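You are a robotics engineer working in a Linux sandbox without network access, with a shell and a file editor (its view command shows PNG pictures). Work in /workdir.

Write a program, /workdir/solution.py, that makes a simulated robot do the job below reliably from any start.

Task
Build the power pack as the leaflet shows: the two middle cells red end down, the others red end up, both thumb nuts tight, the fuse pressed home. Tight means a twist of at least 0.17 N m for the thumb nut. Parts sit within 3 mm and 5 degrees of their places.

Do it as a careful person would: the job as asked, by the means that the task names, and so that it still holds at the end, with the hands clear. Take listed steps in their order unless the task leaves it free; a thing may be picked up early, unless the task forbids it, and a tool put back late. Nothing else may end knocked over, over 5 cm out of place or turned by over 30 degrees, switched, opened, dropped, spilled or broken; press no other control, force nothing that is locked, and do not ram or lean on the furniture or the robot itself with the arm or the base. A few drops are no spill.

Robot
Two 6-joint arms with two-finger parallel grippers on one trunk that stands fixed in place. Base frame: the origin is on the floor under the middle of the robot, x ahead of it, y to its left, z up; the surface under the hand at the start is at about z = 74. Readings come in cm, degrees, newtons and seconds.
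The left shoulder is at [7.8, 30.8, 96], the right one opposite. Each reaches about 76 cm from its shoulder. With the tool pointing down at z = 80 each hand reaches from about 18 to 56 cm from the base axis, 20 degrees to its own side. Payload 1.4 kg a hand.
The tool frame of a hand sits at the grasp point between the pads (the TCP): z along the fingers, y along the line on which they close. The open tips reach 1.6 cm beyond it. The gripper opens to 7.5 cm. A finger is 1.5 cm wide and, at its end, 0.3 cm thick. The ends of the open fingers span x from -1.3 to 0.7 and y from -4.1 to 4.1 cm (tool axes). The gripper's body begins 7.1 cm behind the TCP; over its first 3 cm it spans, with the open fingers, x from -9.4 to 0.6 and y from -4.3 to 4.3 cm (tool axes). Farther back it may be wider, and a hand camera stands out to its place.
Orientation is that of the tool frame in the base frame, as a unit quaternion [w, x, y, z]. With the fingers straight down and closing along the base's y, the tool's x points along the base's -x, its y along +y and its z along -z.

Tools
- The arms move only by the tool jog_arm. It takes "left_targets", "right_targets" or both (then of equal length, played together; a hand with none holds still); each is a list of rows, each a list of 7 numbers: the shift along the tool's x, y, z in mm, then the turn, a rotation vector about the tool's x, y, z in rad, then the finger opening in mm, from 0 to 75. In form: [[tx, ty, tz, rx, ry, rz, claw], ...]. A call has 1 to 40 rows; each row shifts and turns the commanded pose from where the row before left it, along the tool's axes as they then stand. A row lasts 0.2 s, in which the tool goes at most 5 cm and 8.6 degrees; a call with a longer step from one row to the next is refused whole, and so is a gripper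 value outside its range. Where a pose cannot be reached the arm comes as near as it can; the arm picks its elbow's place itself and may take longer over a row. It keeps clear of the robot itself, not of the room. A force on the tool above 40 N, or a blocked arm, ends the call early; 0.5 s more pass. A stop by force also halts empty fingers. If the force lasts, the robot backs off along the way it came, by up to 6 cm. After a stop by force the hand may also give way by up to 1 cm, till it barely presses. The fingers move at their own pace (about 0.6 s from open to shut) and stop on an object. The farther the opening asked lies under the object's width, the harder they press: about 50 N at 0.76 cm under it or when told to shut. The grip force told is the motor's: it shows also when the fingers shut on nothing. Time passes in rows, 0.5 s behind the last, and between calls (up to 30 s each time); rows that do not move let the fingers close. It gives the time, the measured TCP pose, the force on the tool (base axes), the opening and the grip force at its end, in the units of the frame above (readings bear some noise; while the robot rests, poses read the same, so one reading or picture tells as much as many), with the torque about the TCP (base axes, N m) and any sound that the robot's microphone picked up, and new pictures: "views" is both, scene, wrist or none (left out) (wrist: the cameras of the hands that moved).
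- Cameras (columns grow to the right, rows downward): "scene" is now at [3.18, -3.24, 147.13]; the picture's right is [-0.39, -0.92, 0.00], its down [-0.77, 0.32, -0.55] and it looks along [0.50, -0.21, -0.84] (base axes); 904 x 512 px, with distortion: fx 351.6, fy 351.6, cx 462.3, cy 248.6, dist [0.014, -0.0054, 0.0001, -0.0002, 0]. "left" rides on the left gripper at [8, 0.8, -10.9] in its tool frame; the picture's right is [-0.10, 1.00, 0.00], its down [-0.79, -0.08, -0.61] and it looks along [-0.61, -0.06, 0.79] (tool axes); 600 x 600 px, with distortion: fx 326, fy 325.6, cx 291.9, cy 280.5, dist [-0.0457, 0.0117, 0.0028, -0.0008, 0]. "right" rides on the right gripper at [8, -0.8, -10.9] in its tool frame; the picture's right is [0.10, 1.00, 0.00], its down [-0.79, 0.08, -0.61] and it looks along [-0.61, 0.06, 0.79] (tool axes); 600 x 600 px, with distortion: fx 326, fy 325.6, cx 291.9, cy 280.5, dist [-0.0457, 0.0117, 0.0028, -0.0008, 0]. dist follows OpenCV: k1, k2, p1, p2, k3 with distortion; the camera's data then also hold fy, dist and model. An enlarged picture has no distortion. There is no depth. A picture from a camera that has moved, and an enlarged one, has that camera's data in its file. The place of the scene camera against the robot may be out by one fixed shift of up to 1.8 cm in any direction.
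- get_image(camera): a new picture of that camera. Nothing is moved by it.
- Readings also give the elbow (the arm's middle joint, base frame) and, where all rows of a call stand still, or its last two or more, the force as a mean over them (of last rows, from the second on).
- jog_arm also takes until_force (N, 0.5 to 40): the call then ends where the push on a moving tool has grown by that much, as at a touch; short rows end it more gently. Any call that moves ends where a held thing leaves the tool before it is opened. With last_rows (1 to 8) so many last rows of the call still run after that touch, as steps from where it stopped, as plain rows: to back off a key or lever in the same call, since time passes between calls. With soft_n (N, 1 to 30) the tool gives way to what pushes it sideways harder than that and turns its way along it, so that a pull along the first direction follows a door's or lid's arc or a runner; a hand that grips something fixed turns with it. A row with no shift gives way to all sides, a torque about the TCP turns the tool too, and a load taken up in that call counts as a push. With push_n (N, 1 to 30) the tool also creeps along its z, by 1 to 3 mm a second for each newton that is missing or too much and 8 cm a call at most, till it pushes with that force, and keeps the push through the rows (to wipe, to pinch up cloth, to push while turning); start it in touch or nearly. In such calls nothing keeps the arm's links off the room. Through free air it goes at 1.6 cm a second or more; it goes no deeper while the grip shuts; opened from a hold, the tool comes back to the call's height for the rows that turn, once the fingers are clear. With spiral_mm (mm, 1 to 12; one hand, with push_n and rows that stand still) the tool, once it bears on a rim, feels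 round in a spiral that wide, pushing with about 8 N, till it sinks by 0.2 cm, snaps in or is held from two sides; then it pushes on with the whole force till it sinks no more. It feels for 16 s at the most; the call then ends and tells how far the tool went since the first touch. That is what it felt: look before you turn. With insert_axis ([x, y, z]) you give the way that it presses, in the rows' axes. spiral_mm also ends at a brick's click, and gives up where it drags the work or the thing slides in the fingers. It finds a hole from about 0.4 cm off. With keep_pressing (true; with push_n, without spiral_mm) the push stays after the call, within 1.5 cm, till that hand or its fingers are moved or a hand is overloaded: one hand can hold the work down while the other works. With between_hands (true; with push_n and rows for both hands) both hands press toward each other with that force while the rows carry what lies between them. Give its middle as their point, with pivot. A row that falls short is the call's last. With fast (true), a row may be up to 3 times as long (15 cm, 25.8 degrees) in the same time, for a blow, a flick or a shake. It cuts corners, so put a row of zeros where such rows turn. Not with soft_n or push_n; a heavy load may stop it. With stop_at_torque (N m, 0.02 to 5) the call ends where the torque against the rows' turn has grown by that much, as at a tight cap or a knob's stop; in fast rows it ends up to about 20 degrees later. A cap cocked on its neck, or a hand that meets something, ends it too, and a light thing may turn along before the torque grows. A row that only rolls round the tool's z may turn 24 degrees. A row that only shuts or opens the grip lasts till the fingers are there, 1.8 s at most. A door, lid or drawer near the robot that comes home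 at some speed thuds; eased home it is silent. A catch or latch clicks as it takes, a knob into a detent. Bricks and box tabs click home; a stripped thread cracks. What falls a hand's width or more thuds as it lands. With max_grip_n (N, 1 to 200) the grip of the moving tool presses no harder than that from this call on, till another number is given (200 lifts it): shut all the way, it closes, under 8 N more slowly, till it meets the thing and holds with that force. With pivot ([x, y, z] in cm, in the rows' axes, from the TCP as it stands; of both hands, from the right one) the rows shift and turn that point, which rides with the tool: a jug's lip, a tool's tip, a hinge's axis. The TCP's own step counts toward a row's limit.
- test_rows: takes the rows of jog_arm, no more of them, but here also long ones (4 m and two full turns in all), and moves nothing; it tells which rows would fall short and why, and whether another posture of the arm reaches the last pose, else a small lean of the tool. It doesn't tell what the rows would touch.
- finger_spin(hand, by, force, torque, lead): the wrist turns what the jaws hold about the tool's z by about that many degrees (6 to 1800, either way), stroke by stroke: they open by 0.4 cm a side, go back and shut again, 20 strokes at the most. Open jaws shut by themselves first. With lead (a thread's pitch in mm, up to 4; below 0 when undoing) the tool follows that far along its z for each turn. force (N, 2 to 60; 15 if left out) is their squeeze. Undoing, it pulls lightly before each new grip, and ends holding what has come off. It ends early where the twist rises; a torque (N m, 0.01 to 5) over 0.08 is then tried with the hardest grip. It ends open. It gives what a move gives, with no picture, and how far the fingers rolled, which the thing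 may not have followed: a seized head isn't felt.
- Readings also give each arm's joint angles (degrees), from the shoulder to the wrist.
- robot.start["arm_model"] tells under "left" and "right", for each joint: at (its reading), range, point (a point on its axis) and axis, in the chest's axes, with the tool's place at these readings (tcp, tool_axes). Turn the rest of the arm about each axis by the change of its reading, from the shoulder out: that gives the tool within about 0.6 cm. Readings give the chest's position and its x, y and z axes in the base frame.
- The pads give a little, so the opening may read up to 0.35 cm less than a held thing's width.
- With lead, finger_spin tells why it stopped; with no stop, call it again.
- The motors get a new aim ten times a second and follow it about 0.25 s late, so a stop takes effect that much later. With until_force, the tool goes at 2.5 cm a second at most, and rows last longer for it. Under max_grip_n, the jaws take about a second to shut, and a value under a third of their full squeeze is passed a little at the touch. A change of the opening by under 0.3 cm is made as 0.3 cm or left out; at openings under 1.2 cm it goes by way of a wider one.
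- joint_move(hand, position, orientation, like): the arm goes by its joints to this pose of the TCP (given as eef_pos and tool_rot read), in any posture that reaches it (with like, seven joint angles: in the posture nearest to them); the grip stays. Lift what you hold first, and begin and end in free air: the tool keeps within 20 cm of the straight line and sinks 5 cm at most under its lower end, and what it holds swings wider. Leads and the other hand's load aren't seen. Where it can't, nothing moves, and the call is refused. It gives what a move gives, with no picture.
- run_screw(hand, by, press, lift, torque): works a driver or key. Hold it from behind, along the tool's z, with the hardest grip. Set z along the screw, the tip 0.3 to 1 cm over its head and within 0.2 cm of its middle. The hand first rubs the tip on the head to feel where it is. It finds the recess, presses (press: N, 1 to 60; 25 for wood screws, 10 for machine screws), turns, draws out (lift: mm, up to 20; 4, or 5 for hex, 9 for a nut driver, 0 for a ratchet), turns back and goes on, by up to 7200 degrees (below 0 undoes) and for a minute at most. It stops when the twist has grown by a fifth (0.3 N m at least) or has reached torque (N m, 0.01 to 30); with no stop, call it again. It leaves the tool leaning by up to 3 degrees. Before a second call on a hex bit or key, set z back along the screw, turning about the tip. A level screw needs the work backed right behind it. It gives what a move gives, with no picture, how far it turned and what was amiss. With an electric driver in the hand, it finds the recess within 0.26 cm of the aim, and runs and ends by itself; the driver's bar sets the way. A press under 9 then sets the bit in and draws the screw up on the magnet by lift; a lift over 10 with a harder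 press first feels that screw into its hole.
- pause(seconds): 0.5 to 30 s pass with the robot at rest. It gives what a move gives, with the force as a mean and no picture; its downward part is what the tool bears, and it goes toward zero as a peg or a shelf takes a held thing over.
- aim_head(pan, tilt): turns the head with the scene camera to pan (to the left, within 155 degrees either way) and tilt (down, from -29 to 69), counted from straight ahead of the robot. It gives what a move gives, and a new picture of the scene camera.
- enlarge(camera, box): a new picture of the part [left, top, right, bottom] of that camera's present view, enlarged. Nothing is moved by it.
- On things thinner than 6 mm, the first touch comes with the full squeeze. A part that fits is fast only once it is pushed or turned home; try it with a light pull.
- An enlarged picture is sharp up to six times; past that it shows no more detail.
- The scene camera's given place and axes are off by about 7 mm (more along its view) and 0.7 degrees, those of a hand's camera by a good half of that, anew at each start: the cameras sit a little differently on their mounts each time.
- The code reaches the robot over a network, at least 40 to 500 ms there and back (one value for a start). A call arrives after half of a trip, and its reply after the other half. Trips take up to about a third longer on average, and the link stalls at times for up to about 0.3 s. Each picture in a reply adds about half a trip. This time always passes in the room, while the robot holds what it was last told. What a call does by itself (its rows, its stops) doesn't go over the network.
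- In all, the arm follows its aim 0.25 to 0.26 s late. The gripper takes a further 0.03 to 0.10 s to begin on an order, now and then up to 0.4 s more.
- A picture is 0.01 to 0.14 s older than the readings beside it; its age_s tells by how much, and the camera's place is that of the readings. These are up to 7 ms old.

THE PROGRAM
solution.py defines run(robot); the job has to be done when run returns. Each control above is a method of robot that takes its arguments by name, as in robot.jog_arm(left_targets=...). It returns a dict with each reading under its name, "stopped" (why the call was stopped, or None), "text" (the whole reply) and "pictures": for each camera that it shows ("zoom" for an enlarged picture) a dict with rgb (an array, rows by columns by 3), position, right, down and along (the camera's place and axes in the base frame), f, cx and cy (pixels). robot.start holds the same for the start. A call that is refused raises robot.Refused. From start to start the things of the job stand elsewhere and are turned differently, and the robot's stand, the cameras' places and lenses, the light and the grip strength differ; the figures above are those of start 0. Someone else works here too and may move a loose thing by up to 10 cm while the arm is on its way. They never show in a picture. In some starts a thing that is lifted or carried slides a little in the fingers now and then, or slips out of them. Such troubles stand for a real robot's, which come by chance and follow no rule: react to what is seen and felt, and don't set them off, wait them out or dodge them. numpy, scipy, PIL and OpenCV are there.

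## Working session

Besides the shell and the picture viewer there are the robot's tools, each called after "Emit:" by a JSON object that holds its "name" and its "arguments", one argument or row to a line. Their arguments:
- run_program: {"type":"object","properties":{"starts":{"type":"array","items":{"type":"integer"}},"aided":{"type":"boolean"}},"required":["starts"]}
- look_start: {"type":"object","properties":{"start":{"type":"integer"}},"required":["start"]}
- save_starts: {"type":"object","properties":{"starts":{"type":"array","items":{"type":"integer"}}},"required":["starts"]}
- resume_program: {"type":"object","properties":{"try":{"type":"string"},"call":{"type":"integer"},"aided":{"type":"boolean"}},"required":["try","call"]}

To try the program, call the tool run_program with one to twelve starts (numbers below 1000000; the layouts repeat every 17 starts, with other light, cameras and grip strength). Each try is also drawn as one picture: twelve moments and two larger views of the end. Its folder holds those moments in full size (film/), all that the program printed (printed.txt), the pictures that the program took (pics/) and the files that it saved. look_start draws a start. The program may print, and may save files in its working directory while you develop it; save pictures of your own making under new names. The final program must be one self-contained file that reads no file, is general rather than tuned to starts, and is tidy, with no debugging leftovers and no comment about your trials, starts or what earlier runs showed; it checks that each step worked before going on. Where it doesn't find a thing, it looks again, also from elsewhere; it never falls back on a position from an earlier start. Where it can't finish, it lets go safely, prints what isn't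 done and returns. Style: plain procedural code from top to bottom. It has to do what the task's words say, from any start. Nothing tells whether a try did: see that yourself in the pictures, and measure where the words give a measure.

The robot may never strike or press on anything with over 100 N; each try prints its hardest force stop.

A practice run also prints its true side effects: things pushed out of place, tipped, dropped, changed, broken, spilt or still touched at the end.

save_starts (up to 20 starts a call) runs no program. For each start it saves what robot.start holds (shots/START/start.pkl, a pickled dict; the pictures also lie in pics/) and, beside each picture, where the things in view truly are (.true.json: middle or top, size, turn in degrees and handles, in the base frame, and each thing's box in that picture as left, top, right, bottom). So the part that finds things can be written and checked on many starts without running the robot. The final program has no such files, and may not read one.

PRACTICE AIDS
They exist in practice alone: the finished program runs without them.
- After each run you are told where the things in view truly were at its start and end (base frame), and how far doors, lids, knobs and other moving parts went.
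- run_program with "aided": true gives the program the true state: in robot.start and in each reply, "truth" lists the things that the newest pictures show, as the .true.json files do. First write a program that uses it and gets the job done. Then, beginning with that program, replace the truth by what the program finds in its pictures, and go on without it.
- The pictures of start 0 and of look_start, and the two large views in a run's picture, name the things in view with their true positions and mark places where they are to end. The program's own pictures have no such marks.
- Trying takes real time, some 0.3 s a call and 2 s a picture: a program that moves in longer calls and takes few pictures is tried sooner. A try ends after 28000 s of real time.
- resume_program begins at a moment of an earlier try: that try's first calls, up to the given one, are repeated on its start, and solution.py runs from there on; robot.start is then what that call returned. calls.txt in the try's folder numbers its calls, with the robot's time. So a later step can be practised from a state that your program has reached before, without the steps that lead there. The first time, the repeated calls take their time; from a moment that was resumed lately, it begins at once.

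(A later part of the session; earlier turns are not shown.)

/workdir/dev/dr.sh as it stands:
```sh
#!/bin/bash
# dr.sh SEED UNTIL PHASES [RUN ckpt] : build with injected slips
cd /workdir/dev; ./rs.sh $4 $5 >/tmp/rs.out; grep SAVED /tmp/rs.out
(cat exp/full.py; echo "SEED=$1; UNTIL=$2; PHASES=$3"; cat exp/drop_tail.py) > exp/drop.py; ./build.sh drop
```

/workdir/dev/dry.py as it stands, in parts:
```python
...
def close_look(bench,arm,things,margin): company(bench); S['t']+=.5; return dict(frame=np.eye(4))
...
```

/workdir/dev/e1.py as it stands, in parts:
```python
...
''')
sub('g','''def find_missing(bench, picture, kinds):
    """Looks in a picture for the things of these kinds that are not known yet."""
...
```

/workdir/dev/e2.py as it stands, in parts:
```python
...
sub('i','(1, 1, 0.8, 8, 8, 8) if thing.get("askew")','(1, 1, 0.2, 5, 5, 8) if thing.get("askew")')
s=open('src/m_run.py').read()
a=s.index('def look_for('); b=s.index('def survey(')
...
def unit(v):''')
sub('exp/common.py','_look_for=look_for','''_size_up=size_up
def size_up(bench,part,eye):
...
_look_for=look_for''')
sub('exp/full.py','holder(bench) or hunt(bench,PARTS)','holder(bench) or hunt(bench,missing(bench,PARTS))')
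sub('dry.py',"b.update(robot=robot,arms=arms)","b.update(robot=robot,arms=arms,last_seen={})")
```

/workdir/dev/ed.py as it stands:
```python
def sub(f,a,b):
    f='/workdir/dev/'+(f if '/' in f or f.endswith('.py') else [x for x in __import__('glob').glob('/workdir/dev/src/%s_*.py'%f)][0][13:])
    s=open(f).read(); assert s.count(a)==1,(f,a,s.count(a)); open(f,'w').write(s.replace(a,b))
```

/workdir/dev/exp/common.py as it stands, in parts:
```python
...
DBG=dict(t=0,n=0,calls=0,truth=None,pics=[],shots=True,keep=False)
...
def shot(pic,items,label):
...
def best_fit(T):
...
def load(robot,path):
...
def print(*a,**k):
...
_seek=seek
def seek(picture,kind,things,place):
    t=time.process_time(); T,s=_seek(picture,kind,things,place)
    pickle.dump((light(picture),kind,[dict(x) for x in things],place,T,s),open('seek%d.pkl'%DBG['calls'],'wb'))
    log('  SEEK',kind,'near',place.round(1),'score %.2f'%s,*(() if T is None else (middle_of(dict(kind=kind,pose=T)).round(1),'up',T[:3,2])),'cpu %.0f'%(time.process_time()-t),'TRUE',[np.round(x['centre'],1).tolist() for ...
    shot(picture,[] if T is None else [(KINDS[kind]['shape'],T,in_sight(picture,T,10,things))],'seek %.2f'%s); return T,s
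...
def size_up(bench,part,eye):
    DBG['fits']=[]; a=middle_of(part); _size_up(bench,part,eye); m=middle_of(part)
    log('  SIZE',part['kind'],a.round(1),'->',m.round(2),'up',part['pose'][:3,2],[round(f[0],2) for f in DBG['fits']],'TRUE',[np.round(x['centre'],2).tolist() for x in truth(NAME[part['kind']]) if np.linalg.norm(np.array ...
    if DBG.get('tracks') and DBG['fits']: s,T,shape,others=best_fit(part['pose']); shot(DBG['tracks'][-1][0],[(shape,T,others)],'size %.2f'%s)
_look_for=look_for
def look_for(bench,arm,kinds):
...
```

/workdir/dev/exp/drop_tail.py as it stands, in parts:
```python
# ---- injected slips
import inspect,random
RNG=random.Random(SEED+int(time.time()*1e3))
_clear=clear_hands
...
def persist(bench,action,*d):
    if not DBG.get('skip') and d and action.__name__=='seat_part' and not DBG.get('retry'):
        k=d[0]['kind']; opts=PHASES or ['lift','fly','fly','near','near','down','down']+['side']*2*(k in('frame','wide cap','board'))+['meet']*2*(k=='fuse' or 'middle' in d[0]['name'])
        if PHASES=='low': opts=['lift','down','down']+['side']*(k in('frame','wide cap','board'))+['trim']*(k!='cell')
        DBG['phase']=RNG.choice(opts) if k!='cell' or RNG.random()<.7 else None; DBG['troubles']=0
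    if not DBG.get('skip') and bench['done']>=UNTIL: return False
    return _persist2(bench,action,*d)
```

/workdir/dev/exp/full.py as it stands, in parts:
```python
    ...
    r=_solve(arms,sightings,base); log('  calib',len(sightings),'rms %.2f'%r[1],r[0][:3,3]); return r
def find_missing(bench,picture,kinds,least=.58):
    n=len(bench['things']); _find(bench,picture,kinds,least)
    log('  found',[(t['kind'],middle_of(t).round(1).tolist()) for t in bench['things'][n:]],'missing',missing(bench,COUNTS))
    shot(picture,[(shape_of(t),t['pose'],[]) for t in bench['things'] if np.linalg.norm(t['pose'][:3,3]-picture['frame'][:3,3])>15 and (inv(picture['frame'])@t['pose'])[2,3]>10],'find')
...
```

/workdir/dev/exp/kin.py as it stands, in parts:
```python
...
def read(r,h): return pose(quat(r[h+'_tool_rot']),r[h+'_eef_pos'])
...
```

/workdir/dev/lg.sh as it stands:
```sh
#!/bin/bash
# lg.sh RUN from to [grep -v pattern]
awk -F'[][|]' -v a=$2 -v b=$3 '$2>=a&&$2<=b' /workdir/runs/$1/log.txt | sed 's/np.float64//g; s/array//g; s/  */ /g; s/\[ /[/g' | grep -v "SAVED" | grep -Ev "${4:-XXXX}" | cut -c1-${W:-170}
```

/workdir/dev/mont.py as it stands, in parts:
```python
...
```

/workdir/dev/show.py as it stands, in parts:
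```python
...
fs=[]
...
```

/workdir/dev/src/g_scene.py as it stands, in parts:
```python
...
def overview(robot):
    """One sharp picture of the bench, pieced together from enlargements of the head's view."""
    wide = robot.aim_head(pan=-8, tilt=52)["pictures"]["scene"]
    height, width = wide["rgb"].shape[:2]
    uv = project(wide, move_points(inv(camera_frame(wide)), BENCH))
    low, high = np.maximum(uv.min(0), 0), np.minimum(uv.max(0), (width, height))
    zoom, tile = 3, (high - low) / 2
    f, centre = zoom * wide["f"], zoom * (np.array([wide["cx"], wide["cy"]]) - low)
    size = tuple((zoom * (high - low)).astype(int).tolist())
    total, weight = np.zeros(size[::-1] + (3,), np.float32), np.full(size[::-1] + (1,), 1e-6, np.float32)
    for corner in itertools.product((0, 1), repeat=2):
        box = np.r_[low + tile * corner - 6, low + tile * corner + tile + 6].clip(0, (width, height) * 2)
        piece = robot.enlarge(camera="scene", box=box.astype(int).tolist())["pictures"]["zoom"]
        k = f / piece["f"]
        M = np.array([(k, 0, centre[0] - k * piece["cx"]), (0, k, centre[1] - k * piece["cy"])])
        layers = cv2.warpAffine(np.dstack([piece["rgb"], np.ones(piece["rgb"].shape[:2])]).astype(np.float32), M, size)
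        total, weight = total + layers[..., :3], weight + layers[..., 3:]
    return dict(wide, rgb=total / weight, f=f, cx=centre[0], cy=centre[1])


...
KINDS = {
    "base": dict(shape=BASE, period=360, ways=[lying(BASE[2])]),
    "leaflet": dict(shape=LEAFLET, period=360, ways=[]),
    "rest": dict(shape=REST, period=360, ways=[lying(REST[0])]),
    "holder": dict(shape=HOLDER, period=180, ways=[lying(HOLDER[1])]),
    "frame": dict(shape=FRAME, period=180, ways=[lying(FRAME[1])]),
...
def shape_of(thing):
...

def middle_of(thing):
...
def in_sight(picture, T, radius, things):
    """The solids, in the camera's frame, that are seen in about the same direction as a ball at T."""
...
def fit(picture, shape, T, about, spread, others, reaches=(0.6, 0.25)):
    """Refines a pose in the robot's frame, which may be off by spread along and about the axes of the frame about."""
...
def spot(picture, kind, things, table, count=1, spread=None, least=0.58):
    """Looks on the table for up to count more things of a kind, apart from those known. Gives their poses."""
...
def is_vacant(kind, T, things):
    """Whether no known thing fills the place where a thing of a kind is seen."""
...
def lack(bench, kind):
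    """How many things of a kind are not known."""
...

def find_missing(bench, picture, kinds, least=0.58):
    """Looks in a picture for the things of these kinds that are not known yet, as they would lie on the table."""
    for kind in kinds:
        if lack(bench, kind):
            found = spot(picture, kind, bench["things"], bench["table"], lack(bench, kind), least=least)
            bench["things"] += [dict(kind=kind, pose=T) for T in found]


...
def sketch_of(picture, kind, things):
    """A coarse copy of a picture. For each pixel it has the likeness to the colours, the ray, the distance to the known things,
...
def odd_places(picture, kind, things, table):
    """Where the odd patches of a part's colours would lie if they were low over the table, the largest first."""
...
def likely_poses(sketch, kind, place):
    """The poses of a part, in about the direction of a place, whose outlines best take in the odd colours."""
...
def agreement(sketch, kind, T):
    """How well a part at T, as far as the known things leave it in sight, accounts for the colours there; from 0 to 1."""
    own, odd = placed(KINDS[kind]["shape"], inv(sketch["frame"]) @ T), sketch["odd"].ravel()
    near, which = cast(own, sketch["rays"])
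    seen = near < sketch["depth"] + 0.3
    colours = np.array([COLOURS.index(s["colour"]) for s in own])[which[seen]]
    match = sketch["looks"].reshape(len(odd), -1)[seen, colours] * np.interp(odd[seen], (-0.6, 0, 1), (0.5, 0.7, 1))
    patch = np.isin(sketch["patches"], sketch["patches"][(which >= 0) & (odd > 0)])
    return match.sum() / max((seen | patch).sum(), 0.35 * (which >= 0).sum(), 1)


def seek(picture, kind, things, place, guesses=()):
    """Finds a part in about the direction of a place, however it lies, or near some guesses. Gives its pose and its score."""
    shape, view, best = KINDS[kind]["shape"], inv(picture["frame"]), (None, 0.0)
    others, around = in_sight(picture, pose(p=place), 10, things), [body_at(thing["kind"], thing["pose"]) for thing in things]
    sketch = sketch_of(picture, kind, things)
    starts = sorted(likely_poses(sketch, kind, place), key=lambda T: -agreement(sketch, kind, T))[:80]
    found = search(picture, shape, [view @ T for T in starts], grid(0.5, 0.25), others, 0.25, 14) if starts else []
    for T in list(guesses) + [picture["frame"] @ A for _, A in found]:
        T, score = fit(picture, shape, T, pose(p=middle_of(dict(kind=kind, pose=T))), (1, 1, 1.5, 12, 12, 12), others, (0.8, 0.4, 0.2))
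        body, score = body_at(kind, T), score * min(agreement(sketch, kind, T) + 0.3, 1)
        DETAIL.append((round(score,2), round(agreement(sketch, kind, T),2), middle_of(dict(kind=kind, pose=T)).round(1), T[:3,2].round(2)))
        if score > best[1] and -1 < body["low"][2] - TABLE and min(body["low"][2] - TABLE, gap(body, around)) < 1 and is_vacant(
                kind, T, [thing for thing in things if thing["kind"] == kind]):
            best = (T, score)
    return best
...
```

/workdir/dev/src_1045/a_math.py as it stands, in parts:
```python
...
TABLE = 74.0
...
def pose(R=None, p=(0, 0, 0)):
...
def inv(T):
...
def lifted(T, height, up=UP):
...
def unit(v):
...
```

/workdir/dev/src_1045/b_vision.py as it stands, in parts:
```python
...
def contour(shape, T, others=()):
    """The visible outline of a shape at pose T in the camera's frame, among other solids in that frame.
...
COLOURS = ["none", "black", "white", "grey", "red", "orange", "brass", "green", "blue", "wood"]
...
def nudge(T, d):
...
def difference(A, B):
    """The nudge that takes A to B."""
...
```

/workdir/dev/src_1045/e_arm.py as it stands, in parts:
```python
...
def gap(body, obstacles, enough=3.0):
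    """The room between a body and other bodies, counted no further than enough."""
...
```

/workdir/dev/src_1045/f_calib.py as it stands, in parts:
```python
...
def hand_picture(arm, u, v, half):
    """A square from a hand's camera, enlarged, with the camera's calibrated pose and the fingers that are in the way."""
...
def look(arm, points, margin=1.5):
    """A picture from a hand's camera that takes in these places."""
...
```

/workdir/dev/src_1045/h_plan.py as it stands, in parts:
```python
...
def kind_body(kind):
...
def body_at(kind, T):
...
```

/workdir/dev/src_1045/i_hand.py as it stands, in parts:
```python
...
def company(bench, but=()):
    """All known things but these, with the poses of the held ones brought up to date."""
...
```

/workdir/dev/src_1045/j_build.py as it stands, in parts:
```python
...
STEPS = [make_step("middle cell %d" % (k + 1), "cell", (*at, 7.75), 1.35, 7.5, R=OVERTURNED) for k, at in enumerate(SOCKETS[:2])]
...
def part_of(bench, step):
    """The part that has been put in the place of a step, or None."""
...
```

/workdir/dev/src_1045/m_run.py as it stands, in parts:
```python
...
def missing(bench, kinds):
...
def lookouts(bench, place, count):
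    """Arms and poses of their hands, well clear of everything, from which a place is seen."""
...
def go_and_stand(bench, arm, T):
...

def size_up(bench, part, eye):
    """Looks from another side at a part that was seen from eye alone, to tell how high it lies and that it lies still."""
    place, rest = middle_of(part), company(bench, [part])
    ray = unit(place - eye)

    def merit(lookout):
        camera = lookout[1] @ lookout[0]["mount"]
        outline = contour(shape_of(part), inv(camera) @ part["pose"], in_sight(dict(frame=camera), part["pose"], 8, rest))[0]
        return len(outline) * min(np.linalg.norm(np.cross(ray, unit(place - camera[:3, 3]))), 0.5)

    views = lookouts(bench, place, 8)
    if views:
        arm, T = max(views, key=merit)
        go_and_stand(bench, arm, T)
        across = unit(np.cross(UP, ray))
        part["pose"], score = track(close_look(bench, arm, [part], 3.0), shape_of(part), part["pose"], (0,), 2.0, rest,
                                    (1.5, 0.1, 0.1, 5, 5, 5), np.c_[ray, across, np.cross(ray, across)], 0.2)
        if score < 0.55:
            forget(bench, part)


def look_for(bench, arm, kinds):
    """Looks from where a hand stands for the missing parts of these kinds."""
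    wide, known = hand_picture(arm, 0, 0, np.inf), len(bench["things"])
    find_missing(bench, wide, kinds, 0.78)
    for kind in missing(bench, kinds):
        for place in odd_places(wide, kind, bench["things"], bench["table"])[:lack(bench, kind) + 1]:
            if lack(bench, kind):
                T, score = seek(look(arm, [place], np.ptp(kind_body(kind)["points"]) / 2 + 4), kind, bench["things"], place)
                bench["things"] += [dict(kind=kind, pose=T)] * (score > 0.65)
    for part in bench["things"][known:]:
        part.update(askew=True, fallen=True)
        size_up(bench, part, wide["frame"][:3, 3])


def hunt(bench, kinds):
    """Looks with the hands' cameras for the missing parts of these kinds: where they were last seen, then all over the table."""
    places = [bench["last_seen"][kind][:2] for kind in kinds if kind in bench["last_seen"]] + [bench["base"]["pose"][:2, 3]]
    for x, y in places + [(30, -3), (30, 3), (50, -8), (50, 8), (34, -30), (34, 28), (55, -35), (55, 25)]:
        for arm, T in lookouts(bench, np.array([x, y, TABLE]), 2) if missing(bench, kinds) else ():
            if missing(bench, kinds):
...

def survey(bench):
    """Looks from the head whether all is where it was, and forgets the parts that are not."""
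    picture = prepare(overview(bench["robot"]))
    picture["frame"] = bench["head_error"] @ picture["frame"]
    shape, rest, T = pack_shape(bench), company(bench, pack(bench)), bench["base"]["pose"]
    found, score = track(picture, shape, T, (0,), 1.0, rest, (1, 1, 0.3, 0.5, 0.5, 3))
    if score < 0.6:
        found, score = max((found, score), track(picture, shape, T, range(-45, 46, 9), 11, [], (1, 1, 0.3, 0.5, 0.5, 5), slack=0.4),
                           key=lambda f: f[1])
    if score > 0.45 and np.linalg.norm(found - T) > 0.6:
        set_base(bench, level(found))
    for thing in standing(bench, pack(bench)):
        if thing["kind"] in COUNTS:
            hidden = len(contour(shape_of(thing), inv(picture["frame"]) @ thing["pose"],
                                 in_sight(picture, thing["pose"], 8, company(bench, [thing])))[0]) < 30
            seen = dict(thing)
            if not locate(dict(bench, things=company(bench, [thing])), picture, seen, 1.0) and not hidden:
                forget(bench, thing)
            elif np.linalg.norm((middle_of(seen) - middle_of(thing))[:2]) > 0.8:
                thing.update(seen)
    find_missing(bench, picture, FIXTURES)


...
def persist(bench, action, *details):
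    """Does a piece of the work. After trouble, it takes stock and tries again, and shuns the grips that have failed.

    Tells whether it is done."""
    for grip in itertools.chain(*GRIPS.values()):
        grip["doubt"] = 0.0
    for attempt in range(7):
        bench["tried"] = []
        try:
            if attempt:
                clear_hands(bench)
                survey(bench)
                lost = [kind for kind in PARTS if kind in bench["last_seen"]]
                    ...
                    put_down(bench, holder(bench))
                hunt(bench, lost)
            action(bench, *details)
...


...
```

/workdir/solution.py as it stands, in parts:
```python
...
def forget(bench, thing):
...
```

View /workdir/dev/b.png

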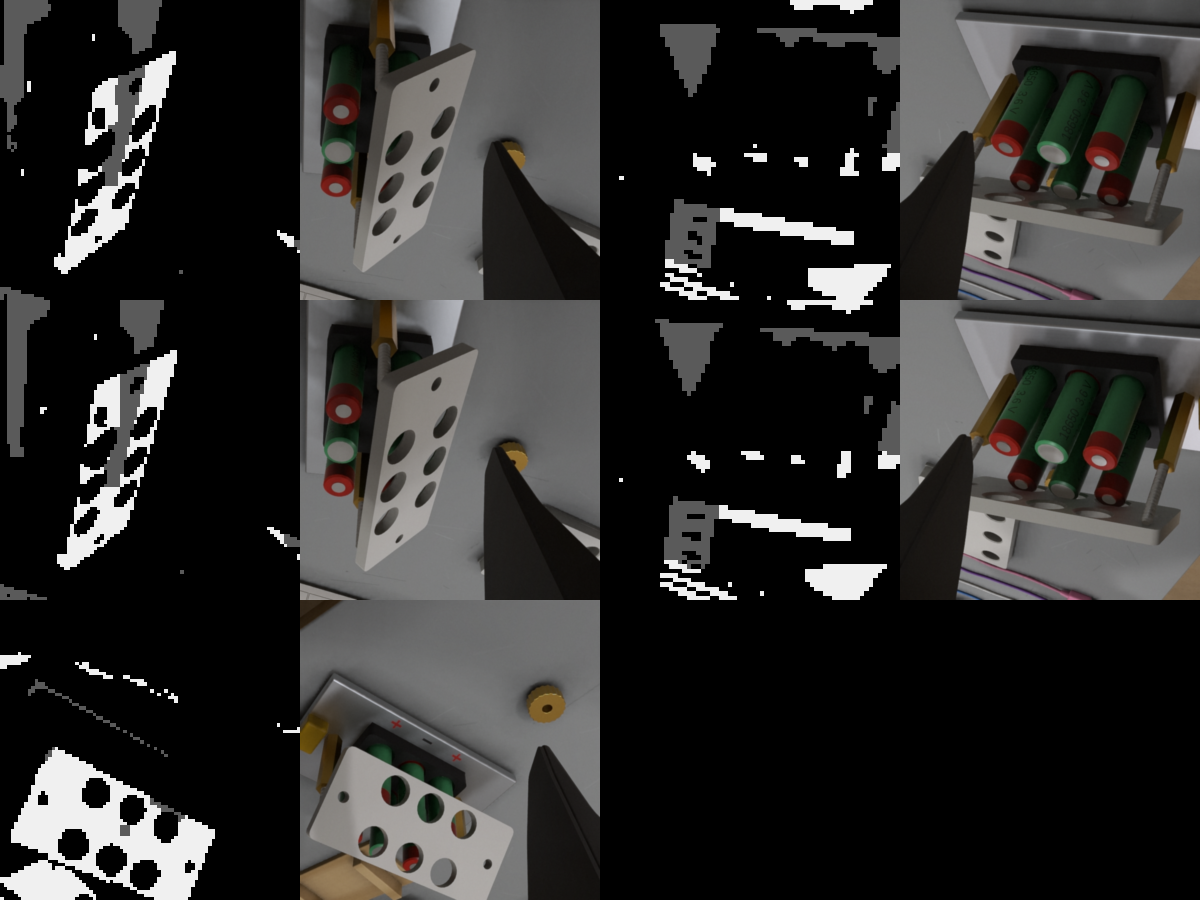

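```bash
cd /workdir/dev; python - <<'EOF'
from ed import sub
s=open('src/g_scene.py').read()
i=s.index('def seek(')
new='''def climb(sketch, kind, T):
    """Shifts and turns a part from T, in ever smaller steps, for as long as it agrees better with a sketch."""
    best, middle = agreement(sketch, kind, T), pose(p=middle_of(dict(kind=kind, pose=np.eye(4))))
    for size in (1, 1, 0.6, 0.6, 0.3):
        for step in size * np.diag([0.5, 0.5, 0.5, 0.14, 0.14, 0.14]):
            for A in (nudge(T @ middle, way * step) @ inv(middle) for way in (1, -1)):
                best, T = max((best, T), (agreement(sketch, kind, A), A), key=lambda option: option[0])
    return T


def seek(picture, kind, things, place, guesses=()):
    """Finds a part in about the direction of a place, however it lies, or near some guesses. Gives its pose and its score."""
    shape, sketch, starts, best = KINDS[kind]["shape"], sketch_of(picture, kind, things), [], (None, 0.0)
    others, around = in_sight(picture, pose(p=place), 10, things), [body_at(thing["kind"], thing["pose"]) for thing in things]
    for T in sorted(likely_poses(sketch, kind, place), key=lambda T: -agreement(sketch, kind, T)):
        if len(starts) < 14 and all((abs(difference(A, T)) > (1.5, 1.5, 1.5, 0.3, 0.3, 0.3)).any() for A in starts):
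            starts.append(T)
    for T in list(guesses) + [climb(sketch, kind, T) for T in starts]:
        T, score = fit(picture, shape, T, pose(p=middle_of(dict(kind=kind, pose=T))), (1, 1, 1.5, 12, 12, 12), others, (0.8, 0.4, 0.2))
        body, score = body_at(kind, T), score * min(agreement(sketch, kind, T) + 0.35, 1)
        DETAIL.append((round(score,2), round(agreement(sketch, kind, T),2), middle_of(dict(kind=kind, pose=T)).round(1), T[:3,2].round(2)))
        if score > best[1] and -1 < body["low"][2] - TABLE and min(body["low"][2] - TABLE, gap(body, around)) < 1 and is_vacant(
                kind, T, [thing for thing in things if thing["kind"] == kind]):
            best = (T, score)
    return best
DETAIL=[]
'''
open('src/g_scene.py','w').write(s[:i]+new)
sub('g','''np.interp(odd[seen], (-0.6, 0, 1), (0.5, 0.7, 1))''','''np.interp(odd[seen], (-0.6, 0, 1), (0.5, 0.7, 1))
    match[colours == COLOURS.index("none")] = 0.5''')
EOF
OMP_NUM_THREADS=1 python t_seek3.py  | sed 's/np.float64//g; s/np.float32//g; s/((/(/g; s/))/)/g' | cut -c11-190
```

```text
1 535 cell was 0.27 [ 64.7 -11.1  75.6] now 0.04 [ 65.7 -11.1  75.3] [0.98 0.19 0.12] agr 0.26 next [(0.04), (0.12), (0.04), (0.23), (0.04), (0.08)] 1s
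1 543 cell was 0.8 [43.6 -4.1 76.3] now 0.71 [43.4 -4.1 76.5] [ 0.28  0.86 -0.42] agr 0.53 next [(0.67), (0.53), (0.64), (0.52), (0.62), (0.5)] 1s
1 651 cell was 0.84 [ 35.2 -11.6  76.4] now 0.85 [ 35.2 -11.6  76.4] [-0.98  0.07  0.18] agr 0.75 next [(0.84, (0.75), (0.84, (0.76), (0.84, (0.75)] 2s
1 652 cell was 0.53 [34.2 -9.5 77. ] now 0.45 [34.6 -9.2 75.3] [-0.03 -0.99 -0.11] agr 0.6 next [(0.45), (0.6), (0.44), (0.64), (0.39), (0.54)] 2s
1 653 cell was 0.78 [ 65.4 -12.7  74.5] now 0.80 [ 65.4 -12.7  74.5] [0.34 0.94 0.01] agr 0.82 next [(0.77, (0.83), (0.76, (0.83), (0.76, (0.83)] 1s
2 105 cell was 0.81 [38.2 -9.2 76.8] now 0.87 [38.2 -9.2 76.7] [-0.96 -0.27 -0.04] agr 0.84 next [(0.79, (0.85), (0.77, (0.84), (0.74, (0.84)] 2s
3 180 cell was 0.95 [ 41.5 -11.1  78.2] now 0.95 [ 41.5 -11.1  78.2] [0.08 0.05 1.  ] agr 0.78 next [(0.95, (0.77), (0.95, (0.78), (0.95, (0.78)] 2s
3 266 cell was 0.88 [ 39.5 -17.2  77.6] now 0.86 [ 40.2 -17.1  76.7] [ 0.62 -0.6  -0.5 ] agr 0.85 next [(0.85, (0.84), (0.84, (0.85), (0.84, (0.82)] 2s
3 369 nut was 0.54 [33.9 -4.2 75.2] now 0.40 [35.  -3.1 74.7] [ 0.8  -0.5  -0.33] agr 0.62 next [(0.45), (0.45), (0.4), (0.39), (0.39), (0.47)] 1s
3 396 nut was 0.59 [34.2 -4.6 74.7] now 0.64 [34.2 -4.1 74.4] [ 0.62 -0.77 -0.14] agr 0.68 next [(0.52), (0.62), (0.42), (0.61), (0.41), (0.57)] 1s
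3 451 nut was 0.54 [33.9 -4.7 75.2] now 0.45 [34.1 -4.4 74.8] [-0.08  0.81  0.57] agr 0.38 next [(0.41), (0.44), (0.39), (0.43), (0.34), (0.36)] 1s
3 540 wide cap was 0.99 [41.  -9.5 78.9] now 0.88 [38.3 -9.9 81.7] [0. 0. 1.] agr 0.86 next [(0.88, (0.86), (0.88, (0.86), (0.88, (0.86)] 3s
3 546 wide cap was 0.98 [37.8 -7.1 80.2] now 0.93 [ 38.4 -10.   81.7] [0. 0. 1.] agr 0.82 next [(0.93, (0.82), (0.92, (0.82), (0.92, (0.82)] 2s
3 552 wide cap was 0.96 [41.3 -9.5 79. ] now 0.90 [ 38.4 -10.   81.7] [0. 0. 1.] agr 0.86 next [(0.9, (0.86), (0.9, (0.86), (0.9, (0.86)] 3s
3 566 wide cap was 1.0 [ 41.8 -12.6  78.5] now 0.99 [38.4 -9.8 81.8] [ 0. -0.  1.] agr 0.91 next [(0.99, (0.91), (0.99, (0.91), (0.99, (0.91)] 2s
3 572 wide cap was 0.98 [43.3 -9.5 77.5] now 0.86 [38.4 -9.8 81.8] [0. 0. 1.] agr 0.81 next [(0.86, (0.81), (0.86, (0.81), (0.86, (0.81)] 3s
3 594 wide cap was 0.8 [38.5 -9.9 82. ] now 0.79 [ 38.4 -10.   81.7] [-0.  0.  1.] agr 0.87 next [(0.79, (0.87), (0.79, (0.87), (0.79, (0.87)] 5s
6 137 cell was 0.82 [29.2  0.5 74.4] now 0.83 [29.2  0.5 74.4] [-0.6  -0.8  -0.04] agr 0.91 next [(0.83, (0.91), (0.82, (0.91), (0.82, (0.91)] 2s
6 193 cell was 0.84 [60.   4.9 74.4] now 0.84 [60.   4.9 74.4] [-0.65 -0.76 -0.02] agr 0.87 next [(0.83, (0.87), (0.83, (0.85), (0.82, (0.87)] 1s
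6 260 cell was 0.92 [40.  -6.2 78.5] now 0.93 [39.9 -6.3 78.7] [ 0.24 -0.36  0.9 ] agr 0.82 next [(0.92, (0.82), (0.91, (0.83), (0.91, (0.83)] 1s
6 401 frame was 0.24 [39.6 -5.5 85.6] now 0.99 [36.6 -5.6 82.5] [-0.24  0.67  0.7 ] agr 0.72 next [(0.99, (0.72), (0.99, (0.72), (0.34), (0.55)] 11s
6 407 frame was 0.31 [35.  -3.5 84.9] now 0.15 [ 28.9 -12.1  85.5] [ 0.59 -0.48 -0.64] agr 0.66 next [(0.19, (0.68), (0.18, (0.66), (0.15), (0.61)] 3s
6 411 frame was 0.2 [44.3 -4.5 82.4] now 1.00 [36.7 -5.7 82.5] [-0.24  0.67  0.7 ] agr 0.73 next [(1.0, (0.73), (1.0, (0.73), (1.0, (0.73)] 12s
6 417 frame was 0.21 [31.6 -4.9 84.2] now 0.04 [28.6  7.4 78.7] [ 0.62 -0.46 -0.64] agr 0.65 next [(0.12, (0.65), (0.09, (0.66), (0.09), (0.64)] 4s
6 421 frame was 0.98 [36.7 -5.6 82.6] now 0.98 [36.7 -5.6 82.6] [-0.23  0.68  0.7 ] agr 0.79 next [(0.98, (0.79), (0.98, (0.79), (0.98, (0.79)] 8s
6 486 wide cap was 0.92 [38.7 -4.9 80.3] now 0.86 [38.5 -7.3 81.8] [-0.   -0.01  1.  ] agr 0.82 next [(0.86, (0.82), (0.86, (0.82), (0.86, (0.82)] 2s
6 517 wide cap was 0.92 [38.7 -5.  80.4] now 0.85 [38.5 -7.4 81.8] [-0.   -0.01  1.  ] agr 0.83 next [(0.85, (0.83), (0.85, (0.83), (0.85, (0.83)] 2s
```

```bash
cd /workdir/dev; python - <<'EOF'
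from ed import sub
s=open('src/m_run.py').read()
i=s.index('def size_up('); j=s.index('def survey(')
new='''def size_up(bench, part, eye):
    """Looks from another side at a part that was seen from eye alone, to tell how far off it lies."""
    place, rest = middle_of(part), company(bench, [part])
    ray = unit(place - eye)

    def merit(lookout):
        camera = lookout[1] @ lookout[0]["mount"]
        outline = contour(shape_of(part), inv(camera) @ part["pose"], in_sight(dict(frame=camera), part["pose"], 8, rest))[0]
        return len(outline) * min(np.linalg.norm(np.cross(ray, unit(place - camera[:3, 3]))), 0.5)

    for arm, T in sorted(lookouts(bench, place, 8), key=merit)[-1:]:
        go_and_stand(bench, arm, T)
        picture = close_look(bench, arm, [part], 3.5)
        T, score = seek(picture, part["kind"], rest, place, [lifted(part["pose"], slide, ray) for slide in (0, -1, 1)])
        if score > 0.6:
            part["pose"] = T
            sight_line = unit(middle_of(part) - picture["frame"][:3, 3])
            miss, slope = np.cross(ray, place - middle_of(part)), np.cross(ray, sight_line)
            part["pose"] = lifted(T, np.clip(miss @ slope / (slope @ slope + 0.08), -1.5, 1.5), sight_line)


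def look_for(bench, arm, kinds):
    """Looks from where a hand stands for the missing parts of these kinds."""
    wide, things, known = hand_picture(arm, 0, 0, np.inf), bench["things"], len(bench["things"])
    for kind in missing(bench, kinds):
        flat = spot(wide, kind, things, bench["table"], lack(bench, kind), least=0.7)
        seats = [bench["base"]["pose"] @ step["seat"] for step in STEPS if step["kind"] == kind and not part_of(bench, step)]
        for place in [T[:3, 3] for T in flat] + odd_places(wide, kind, things, bench["table"])[:lack(bench, kind) + 1]:
            if lack(bench, kind):
                T, score = seek(look(arm, [place], np.ptp(kind_body(kind)["points"]) / 2 + 4), kind, things, place, flat + seats)
                things += [dict(kind=kind, pose=T, askew=True, fallen=True)] * (score > 0.68)
    for part in things[known:]:
        size_up(bench, part, wide["frame"][:3, 3])


def hunt(bench, kinds, afar=True):
    """Looks with the hands' cameras for the missing parts of these kinds: where they were last seen, then all over the table."""
    places = [bench["last_seen"][kind][:2] for kind in kinds if kind in bench["last_seen"]] + [bench["base"]["pose"][:2, 3]]
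    for x, y in places + afar * [(30, -3), (30, 3), (50, -8), (50, 8), (34, -30), (34, 28), (55, -35), (55, 25)]:
        for arm, T in lookouts(bench, np.array([x, y, TABLE]), 3) if missing(bench, kinds) else ():
            if missing(bench, kinds):
                go_and_stand(bench, arm, T)
                look_for(bench, arm, kinds)
    bench["last_seen"].clear()


'''
open('src/m_run.py','w').write(s[:i]+new+s[j:])
sub('m','hunt(bench, lost)','hunt(bench, lost, afar=False)')
sub('g','''        DETAIL.append((round(score,2), round(agreement(sketch, kind, T),2), middle_of(dict(kind=kind, pose=T)).round(1), T[:3,2].round(2)))
''','')
sub('g','DETAIL=[]\n','')
sub('g','''def find_missing(bench, picture, kinds, least=0.58):''','''def find_missing(bench, picture, kinds):''')
sub('g','''lack(bench, kind), least=least)''','''lack(bench, kind))''')
s=open('exp/full.py').read().replace('def find_missing(bench,picture,kinds,least=.58):','def find_missing(bench,picture,kinds):').replace('_find(bench,picture,kinds,least)','_find(bench,picture,kinds)'); open('exp/full.py','w').write(s)
s=open('exp/common.py').read().replace('def seek(picture,kind,things,place):','def seek(picture,kind,things,place,guesses=()):').replace('_seek(picture,kind,things,place)','_seek(picture,kind,things,place,guesses)')
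s=s.replace("""    if DBG.get('tracks') and DBG['fits']: s,T,shape,others=best_fit(part['pose']); shot(DBG['tracks'][-1][0],[(shape,T,others)],'size %.2f'%s)\n""","").replace("'->',m.round(2),'up',part['pose'][:3,2],[round(f[0],2) for f in DBG['fits']],","'to',m.round(2),'up',part['pose'][:3,2],")
open('exp/common.py','w').write(s)
EOF
grep -n "find_missing\|look_for\|size_up\|hunt" dry.py src/*.py | cut -c1-160; python - <<'EOF'
import sys
sys.argv=['x']
exec(open('/workdir/dev/lib.py').read())
# false positives on the saved negative pictures
cases=pickle.load(open('/tmp/cases.pkl','rb'))
neg=[c for c in cases if not c[3]]
out=[]
for run,call,kind,true,s0,m0 in neg[::4]:
    pic,kind,things,place,T0,_=pickle.load(open('/workdir/runs/%s/seek%d.pkl'%(run,call),'rb')); pic['image']=pic['image'].astype(np.float32); pic['covered']=pic['covered'].astype(np.float32)
    T,s=seek(pic,kind,things,place); out.append((round(float(s),2),kind,call))
print(sorted(out)[::-1][:10],len(out))
EOF
```

```text
dry.py:22:def hunt(*a): pass
src/g_scene.py:234:    find_missing(bench, picture, COUNTS)
src/g_scene.py:247:def find_missing(bench, picture, kinds):
src/j_build.py:56:        hunt(bench, [kind])
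src/l_base.py:114:        hunt(bench, PARTS)
src/m_run.py:35:def size_up(bench, part, eye):
src/m_run.py:56:def look_for(bench, arm, kinds):
src/m_run.py:67:        size_up(bench, part, wide["frame"][:3, 3])
src/m_run.py:70:def hunt(bench, kinds, afar=True):
src/m_run.py:77:                look_for(bench, arm, kinds)
src/m_run.py:101:    find_missing(bench, picture, FIXTURES)
src/m_run.py:137:                hunt(bench, lost, afar=False)
[(0.5, 'nut', 469), (0.38, 'fuse', 320), (0.37, 'fuse', 1105), (0.36, 'frame', 406), (0.35, 'fuse', 464), (0.27, 'fuse', 829), (0.2, 'fuse', 558), (0.17, 'fuse', 676), (0.15, 'nut', 446), (0.15, 'fuse', 1202)] 42
```

```bash
cd /workdir/dev; python - <<'EOF'
from ed import sub
sub('m','''            part["pose"] = lifted(T, np.clip(miss @ slope / (slope @ slope + 0.08), -1.5, 1.5), sight_line)
''','''            part["pose"] = lifted(T, np.clip(miss @ slope / (slope @ slope + 0.08), -1.5, 1.5), sight_line)
        elif score < 0.35:
            forget(bench, part)
''')
s=open('exp/drop_tail.py').read().replace("if k!='cell' or RNG.random()<.7 else None","if k!='cell' or RNG.random()<CELLP else None").replace("import inspect,random","import inspect,random\nCELLP=0.0")
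open('exp/drop_tail.py','w').write(s)
EOF
./dr.sh 1 99 "'low'"; python -c "import ast;ast.parse(open('/workdir/solution.py').read())"
```

```text
2684 /workdir/solution.py
```

Emit:
{"name": "run_program", "arguments": {
  "starts": [11,12],
  "aided": true
}}

```text
start 11: the program ran to its end; ended at 585 s after 251 calls; force stops 0; side effects: none; picture: runs/047_start11/film.png
truly, at the start (base frame, cm): pack base middle [55.7, 0.2, 78.9], turned -167.0 degrees; cell middle [64.0, 22.8, 77.2], turned -36.0 degrees; cell middle [57.3, 16.6, 77.6], turned -98.0 degrees; cell middle [56.6, 12.0, 77.6], turned -98.0 degrees; cell middle [52.6, 21.9, 77.6], turned -98.0 degrees; cell middle [51.9, 17.3, 77.6], turned -98.0 degrees; cell middle [37.3, -0.4, 77.2], turned 151.0 degrees; spacer frame middle [40.7, 14.6, 74.4], turned -93.0 degrees; wide contact cap middle [44.6, -20.4, 74.6], turned 151.0 degrees; narrow contact cap middle [61.6, -13.4, 74.6], turned 8.0 degrees; protection board middle [43.7, -32.9, 75.4], turned -72.0 degrees; thumb nut middle [33.7, -24.3, 74.7], turned 82.0 degrees; thumb nut middle [38.2, -6.4, 74.7], turned -63.0 degrees; fuse middle [48.3, -16.4, 74.4], turned 114.0 degrees; blue plug middle [38.1, 41.5, 74.6], turned -90.0 degrees; white plug middle [37.9, 37.0, 74.6], turned -90.0 degrees
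truly, at the end (base frame, cm): pack base middle [40.2, -11.9, 78.9], turned -123.0 degrees; cell middle [37.3, -13.2, 78.5], turned -145.0 degrees; cell middle [40.2, -15.1, 78.5], turned -32.0 degrees; cell middle [43.1, -10.6, 78.5], turned 147.0 degrees; cell middle [38.7, -10.9, 78.5], turned -52.0 degrees; cell middle [40.2, -8.7, 78.5], turned 152.0 degrees; cell middle [41.6, -12.8, 78.5], turned 133.0 degrees; spacer frame middle [47.4, -17.2, 75.3], turned -107.0 degrees; wide contact cap middle [35.3, -31.3, 74.6], turned -1.0 degrees; narrow contact cap middle [61.6, -13.4, 74.6], turned 8.0 degrees; protection board middle [43.7, -32.9, 75.4], turned -72.0 degrees; thumb nut middle [33.7, -24.3, 74.7], turned 82.0 degrees; thumb nut middle [34.7, 3.9, 74.7], turned 77.0 degrees; blue plug middle [38.1, 41.5, 74.6], turned -90.0 degrees; white plug middle [37.9, 37.0, 74.6], turned -90.0 degrees; purple plug middle [38.1, 32.5, 74.5], turned -90.0 degrees
[559] INJECT side frame row 6 of 11 [ 39.9 -12.6  86.9]
[561] T: something has slipped out of the right hand
^^^^^^^^^^^
  File "solution.py", line 2361, in hunt
    look_for(bench, arm, kinds)
    ~~~~~~~~^^^^^^^^^^^^^^^^^^^
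  File "solution.py", line 2612, in look_for
    _look_for(bench,arm,kinds)
    ~~~~~~~~~^^^^^^^^^^^^^^^^^
  File "solution.py", line 2349, in look_for
    things += [dict(kind=kind, pose=T, askew=True, fallen=True)] * (score > 0.68)
              ~~~~~~~~~~~~~~~~~~~~~~~~~~~~~~~~~~~~~~~~~~~~~~~~~~~^~~~~~~~~~~~~~~~
TypeError: can't multiply sequence by non-int of type 'numpy.bool'

start 12: the program ran to its end; ended at 612 s after 263 calls; force stops 0; side effects: none; picture: runs/047_start12/film.png
truly, at the start (base frame, cm): pack base middle [46.6, -2.9, 78.9], turned -95.0 degrees; cell middle [59.2, 20.4, 77.2], turned -17.0 degrees; cell middle [50.8, 16.9, 77.6], turned -60.0 degrees; cell middle [58.1, 2.8, 77.2], turned -175.0 degrees; cell middle [43.8, 18.3, 77.6], turned -60.0 degrees; cell middle [46.1, 14.3, 77.6], turned -60.0 degrees; cell middle [35.0, 3.2, 77.2], turned -18.0 degrees; spacer frame middle [33.0, 17.9, 74.4], turned -99.0 degrees; wide contact cap middle [36.8, -23.0, 74.6], turned -159.0 degrees; narrow contact cap middle [57.3, -2.8, 74.6], turned 3.0 degrees; protection board middle [50.8, -23.0, 75.9], turned 164.0 degrees; thumb nut middle [30.7, -12.0, 74.7], turned 113.0 degrees; thumb nut middle [35.8, -13.3, 74.7], turned 83.0 degrees; fuse middle [39.6, -35.6, 74.4], turned -25.0 degrees; blue plug middle [33.1, 41.5, 74.6], turned -90.0 degrees; white plug middle [32.9, 37.0, 74.6], turned -90.0 degrees
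truly, at the end (base frame, cm): pack base middle [39.4, -8.8, 78.9], turned -140.0 degrees; cell middle [38.5, -11.8, 78.5], turned -64.0 degrees; cell middle [40.3, -5.8, 78.5], turned 39.0 degrees; cell middle [36.2, -9.2, 78.5], turned 89.0 degrees; cell middle [38.3, -7.5, 78.5], turned -107.0 degrees; cell middle [42.5, -8.4, 78.5], turned 126.0 degrees; cell middle [40.5, -10.1, 78.5], turned -17.0 degrees; spacer frame middle [33.8, -2.4, 74.4], turned -140.0 degrees; wide contact cap middle [36.8, -23.0, 74.6], turned -159.0 degrees; narrow contact cap middle [57.3, -2.8, 74.6], turned 3.0 degrees; protection board middle [50.8, -23.0, 75.9], turned 164.0 degrees; thumb nut middle [29.8, 0.3, 74.7], turned -52.0 degrees; thumb nut middle [31.0, 6.4, 74.7], turned 96.0 degrees; fuse middle [39.6, -35.6, 74.4], turned -25.0 degrees; blue plug middle [33.1, 41.5, 74.6], turned -90.0 degrees; white plug middle [32.9, 37.0, 74.6], turned -90.0 degrees
[523] INJECT down frame row 6 of 11 [38.6 -8.7 86.2]
[524] T: something has slipped out of the right hand
[569] T: no frame can be picked up
[591] T: no frame can be picked up
[602] T: no frame can be picked up
[610] T: no frame can be picked up
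sist2(bench,action,*d)
  File "solution.py", line 2632, in persist
    log('==',action.__name__,d and d[0]['name']); ok=_persist(bench,action,*d)
                                                     ~~~~~~~~^^^^^^^^^^^^^^^^^
  File "solution.py", line 2416, in persist
    clear_hands(bench)
    ~~~~~~~~~~~^^^^^^^
  File "solution.py", line 2653, in clear_hands
    if DBG['troubles']>4: raise RuntimeError('given up')
                          ^^^^^^^^^^^^^^^^^^^^^^^^^^^^^^
RuntimeError: given up
```

```bash
cd /workdir/dev; python - <<'EOF'
from ed import sub
sub('m','''things += [dict(kind=kind, pose=T, askew=True, fallen=True)] * (score > 0.68)''','''things += [dict(kind=kind, pose=T, askew=True, fallen=True)] if score > 0.68 else []''')
EOF
grep -n "SAVED s7\|INJECT" /workdir/runs/047_start12/log.txt; W=200 ./lg.sh 047_start12 215 270 "trim|renew|pack score|locate .* True" | head -40; ls /workdir/runs/047_start12/t*.pkl;  python show.py 047_start12 'd*_2[34]?.jpg'
```

```text
142:[201|488] SAVED s7 call 201
152:[216|523] INJECT down frame row 6 of 11 [38.6 -8.7 86.2]
[216|523] INJECT down frame row 6 of 11 [38.6 -8.7 86.2]
[217|524] TROUBLE something has slipped out of the right hand
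[217|524] at drive < hover < enter < enter < place_part < seat_part < persist
[217|524] > clear_hands
[224|536] > survey
[229|538] found [] missing ['frame']
[233|548] SEEK frame near [33. -2.8 74. ] score 0.76 [33.1 -2.8 74.4] up [-0. -0.01 1. ] cpu 12 TRUE [[33.8, -2.4, 74.4]]
[235|569] SEEK frame near [33.1 -2.8 74.4] score 1.00 [33.1 -2.7 74.4] up [-0. -0.03 1. ] cpu 11 TRUE [[33.8, -2.4, 74.4]]
[235|569] SIZE frame [33.1 -2.8 74.4] to [33.07 -2.74 74.49] up [-0. -0.03 1. ] TRUE [[33.8, -2.4, 74.4]]
[235|569] TROUBLE no frame can be picked up
[235|569] at take < fetch < place_part < seat_part < persist
[235|569] > clear_hands
[240|590] > survey
[245|591] found [] missing []
[245|591] TROUBLE no frame can be picked up
[245|591] at take < fetch < place_part < seat_part < persist
[245|591] > clear_hands
[249|600] > survey
[254|602] found [] missing []
[254|602] TROUBLE no frame can be picked up
[254|602] at take < fetch < place_part < seat_part < persist
[254|602] > clear_hands
[258|609] > survey
[263|610] found [] missing []
[263|610] TROUBLE no frame can be picked up
[263|610] at take < fetch < place_part < seat_part < persist
[263|610] Traceback (most recent call last):
/workdir/runs/047_start12/t217.pkl
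/workdir/runs/047_start12/t235.pkl
/workdir/runs/047_start12/t245.pkl
/workdir/runs/047_start12/t254.pkl
/workdir/runs/047_start12/t263.pkl
/workdir/runs/047_start12/tracks217.pkl
/workdir/runs/047_start12/tracks235.pkl
/workdir/runs/047_start12/tracks245.pkl
/workdir/runs/047_start12/tracks254.pkl
/workdir/runs/047_start12/tracks263.pkl
['d046_233.jpg', 'd047_235.jpg', 'd048_245.jpg']
```

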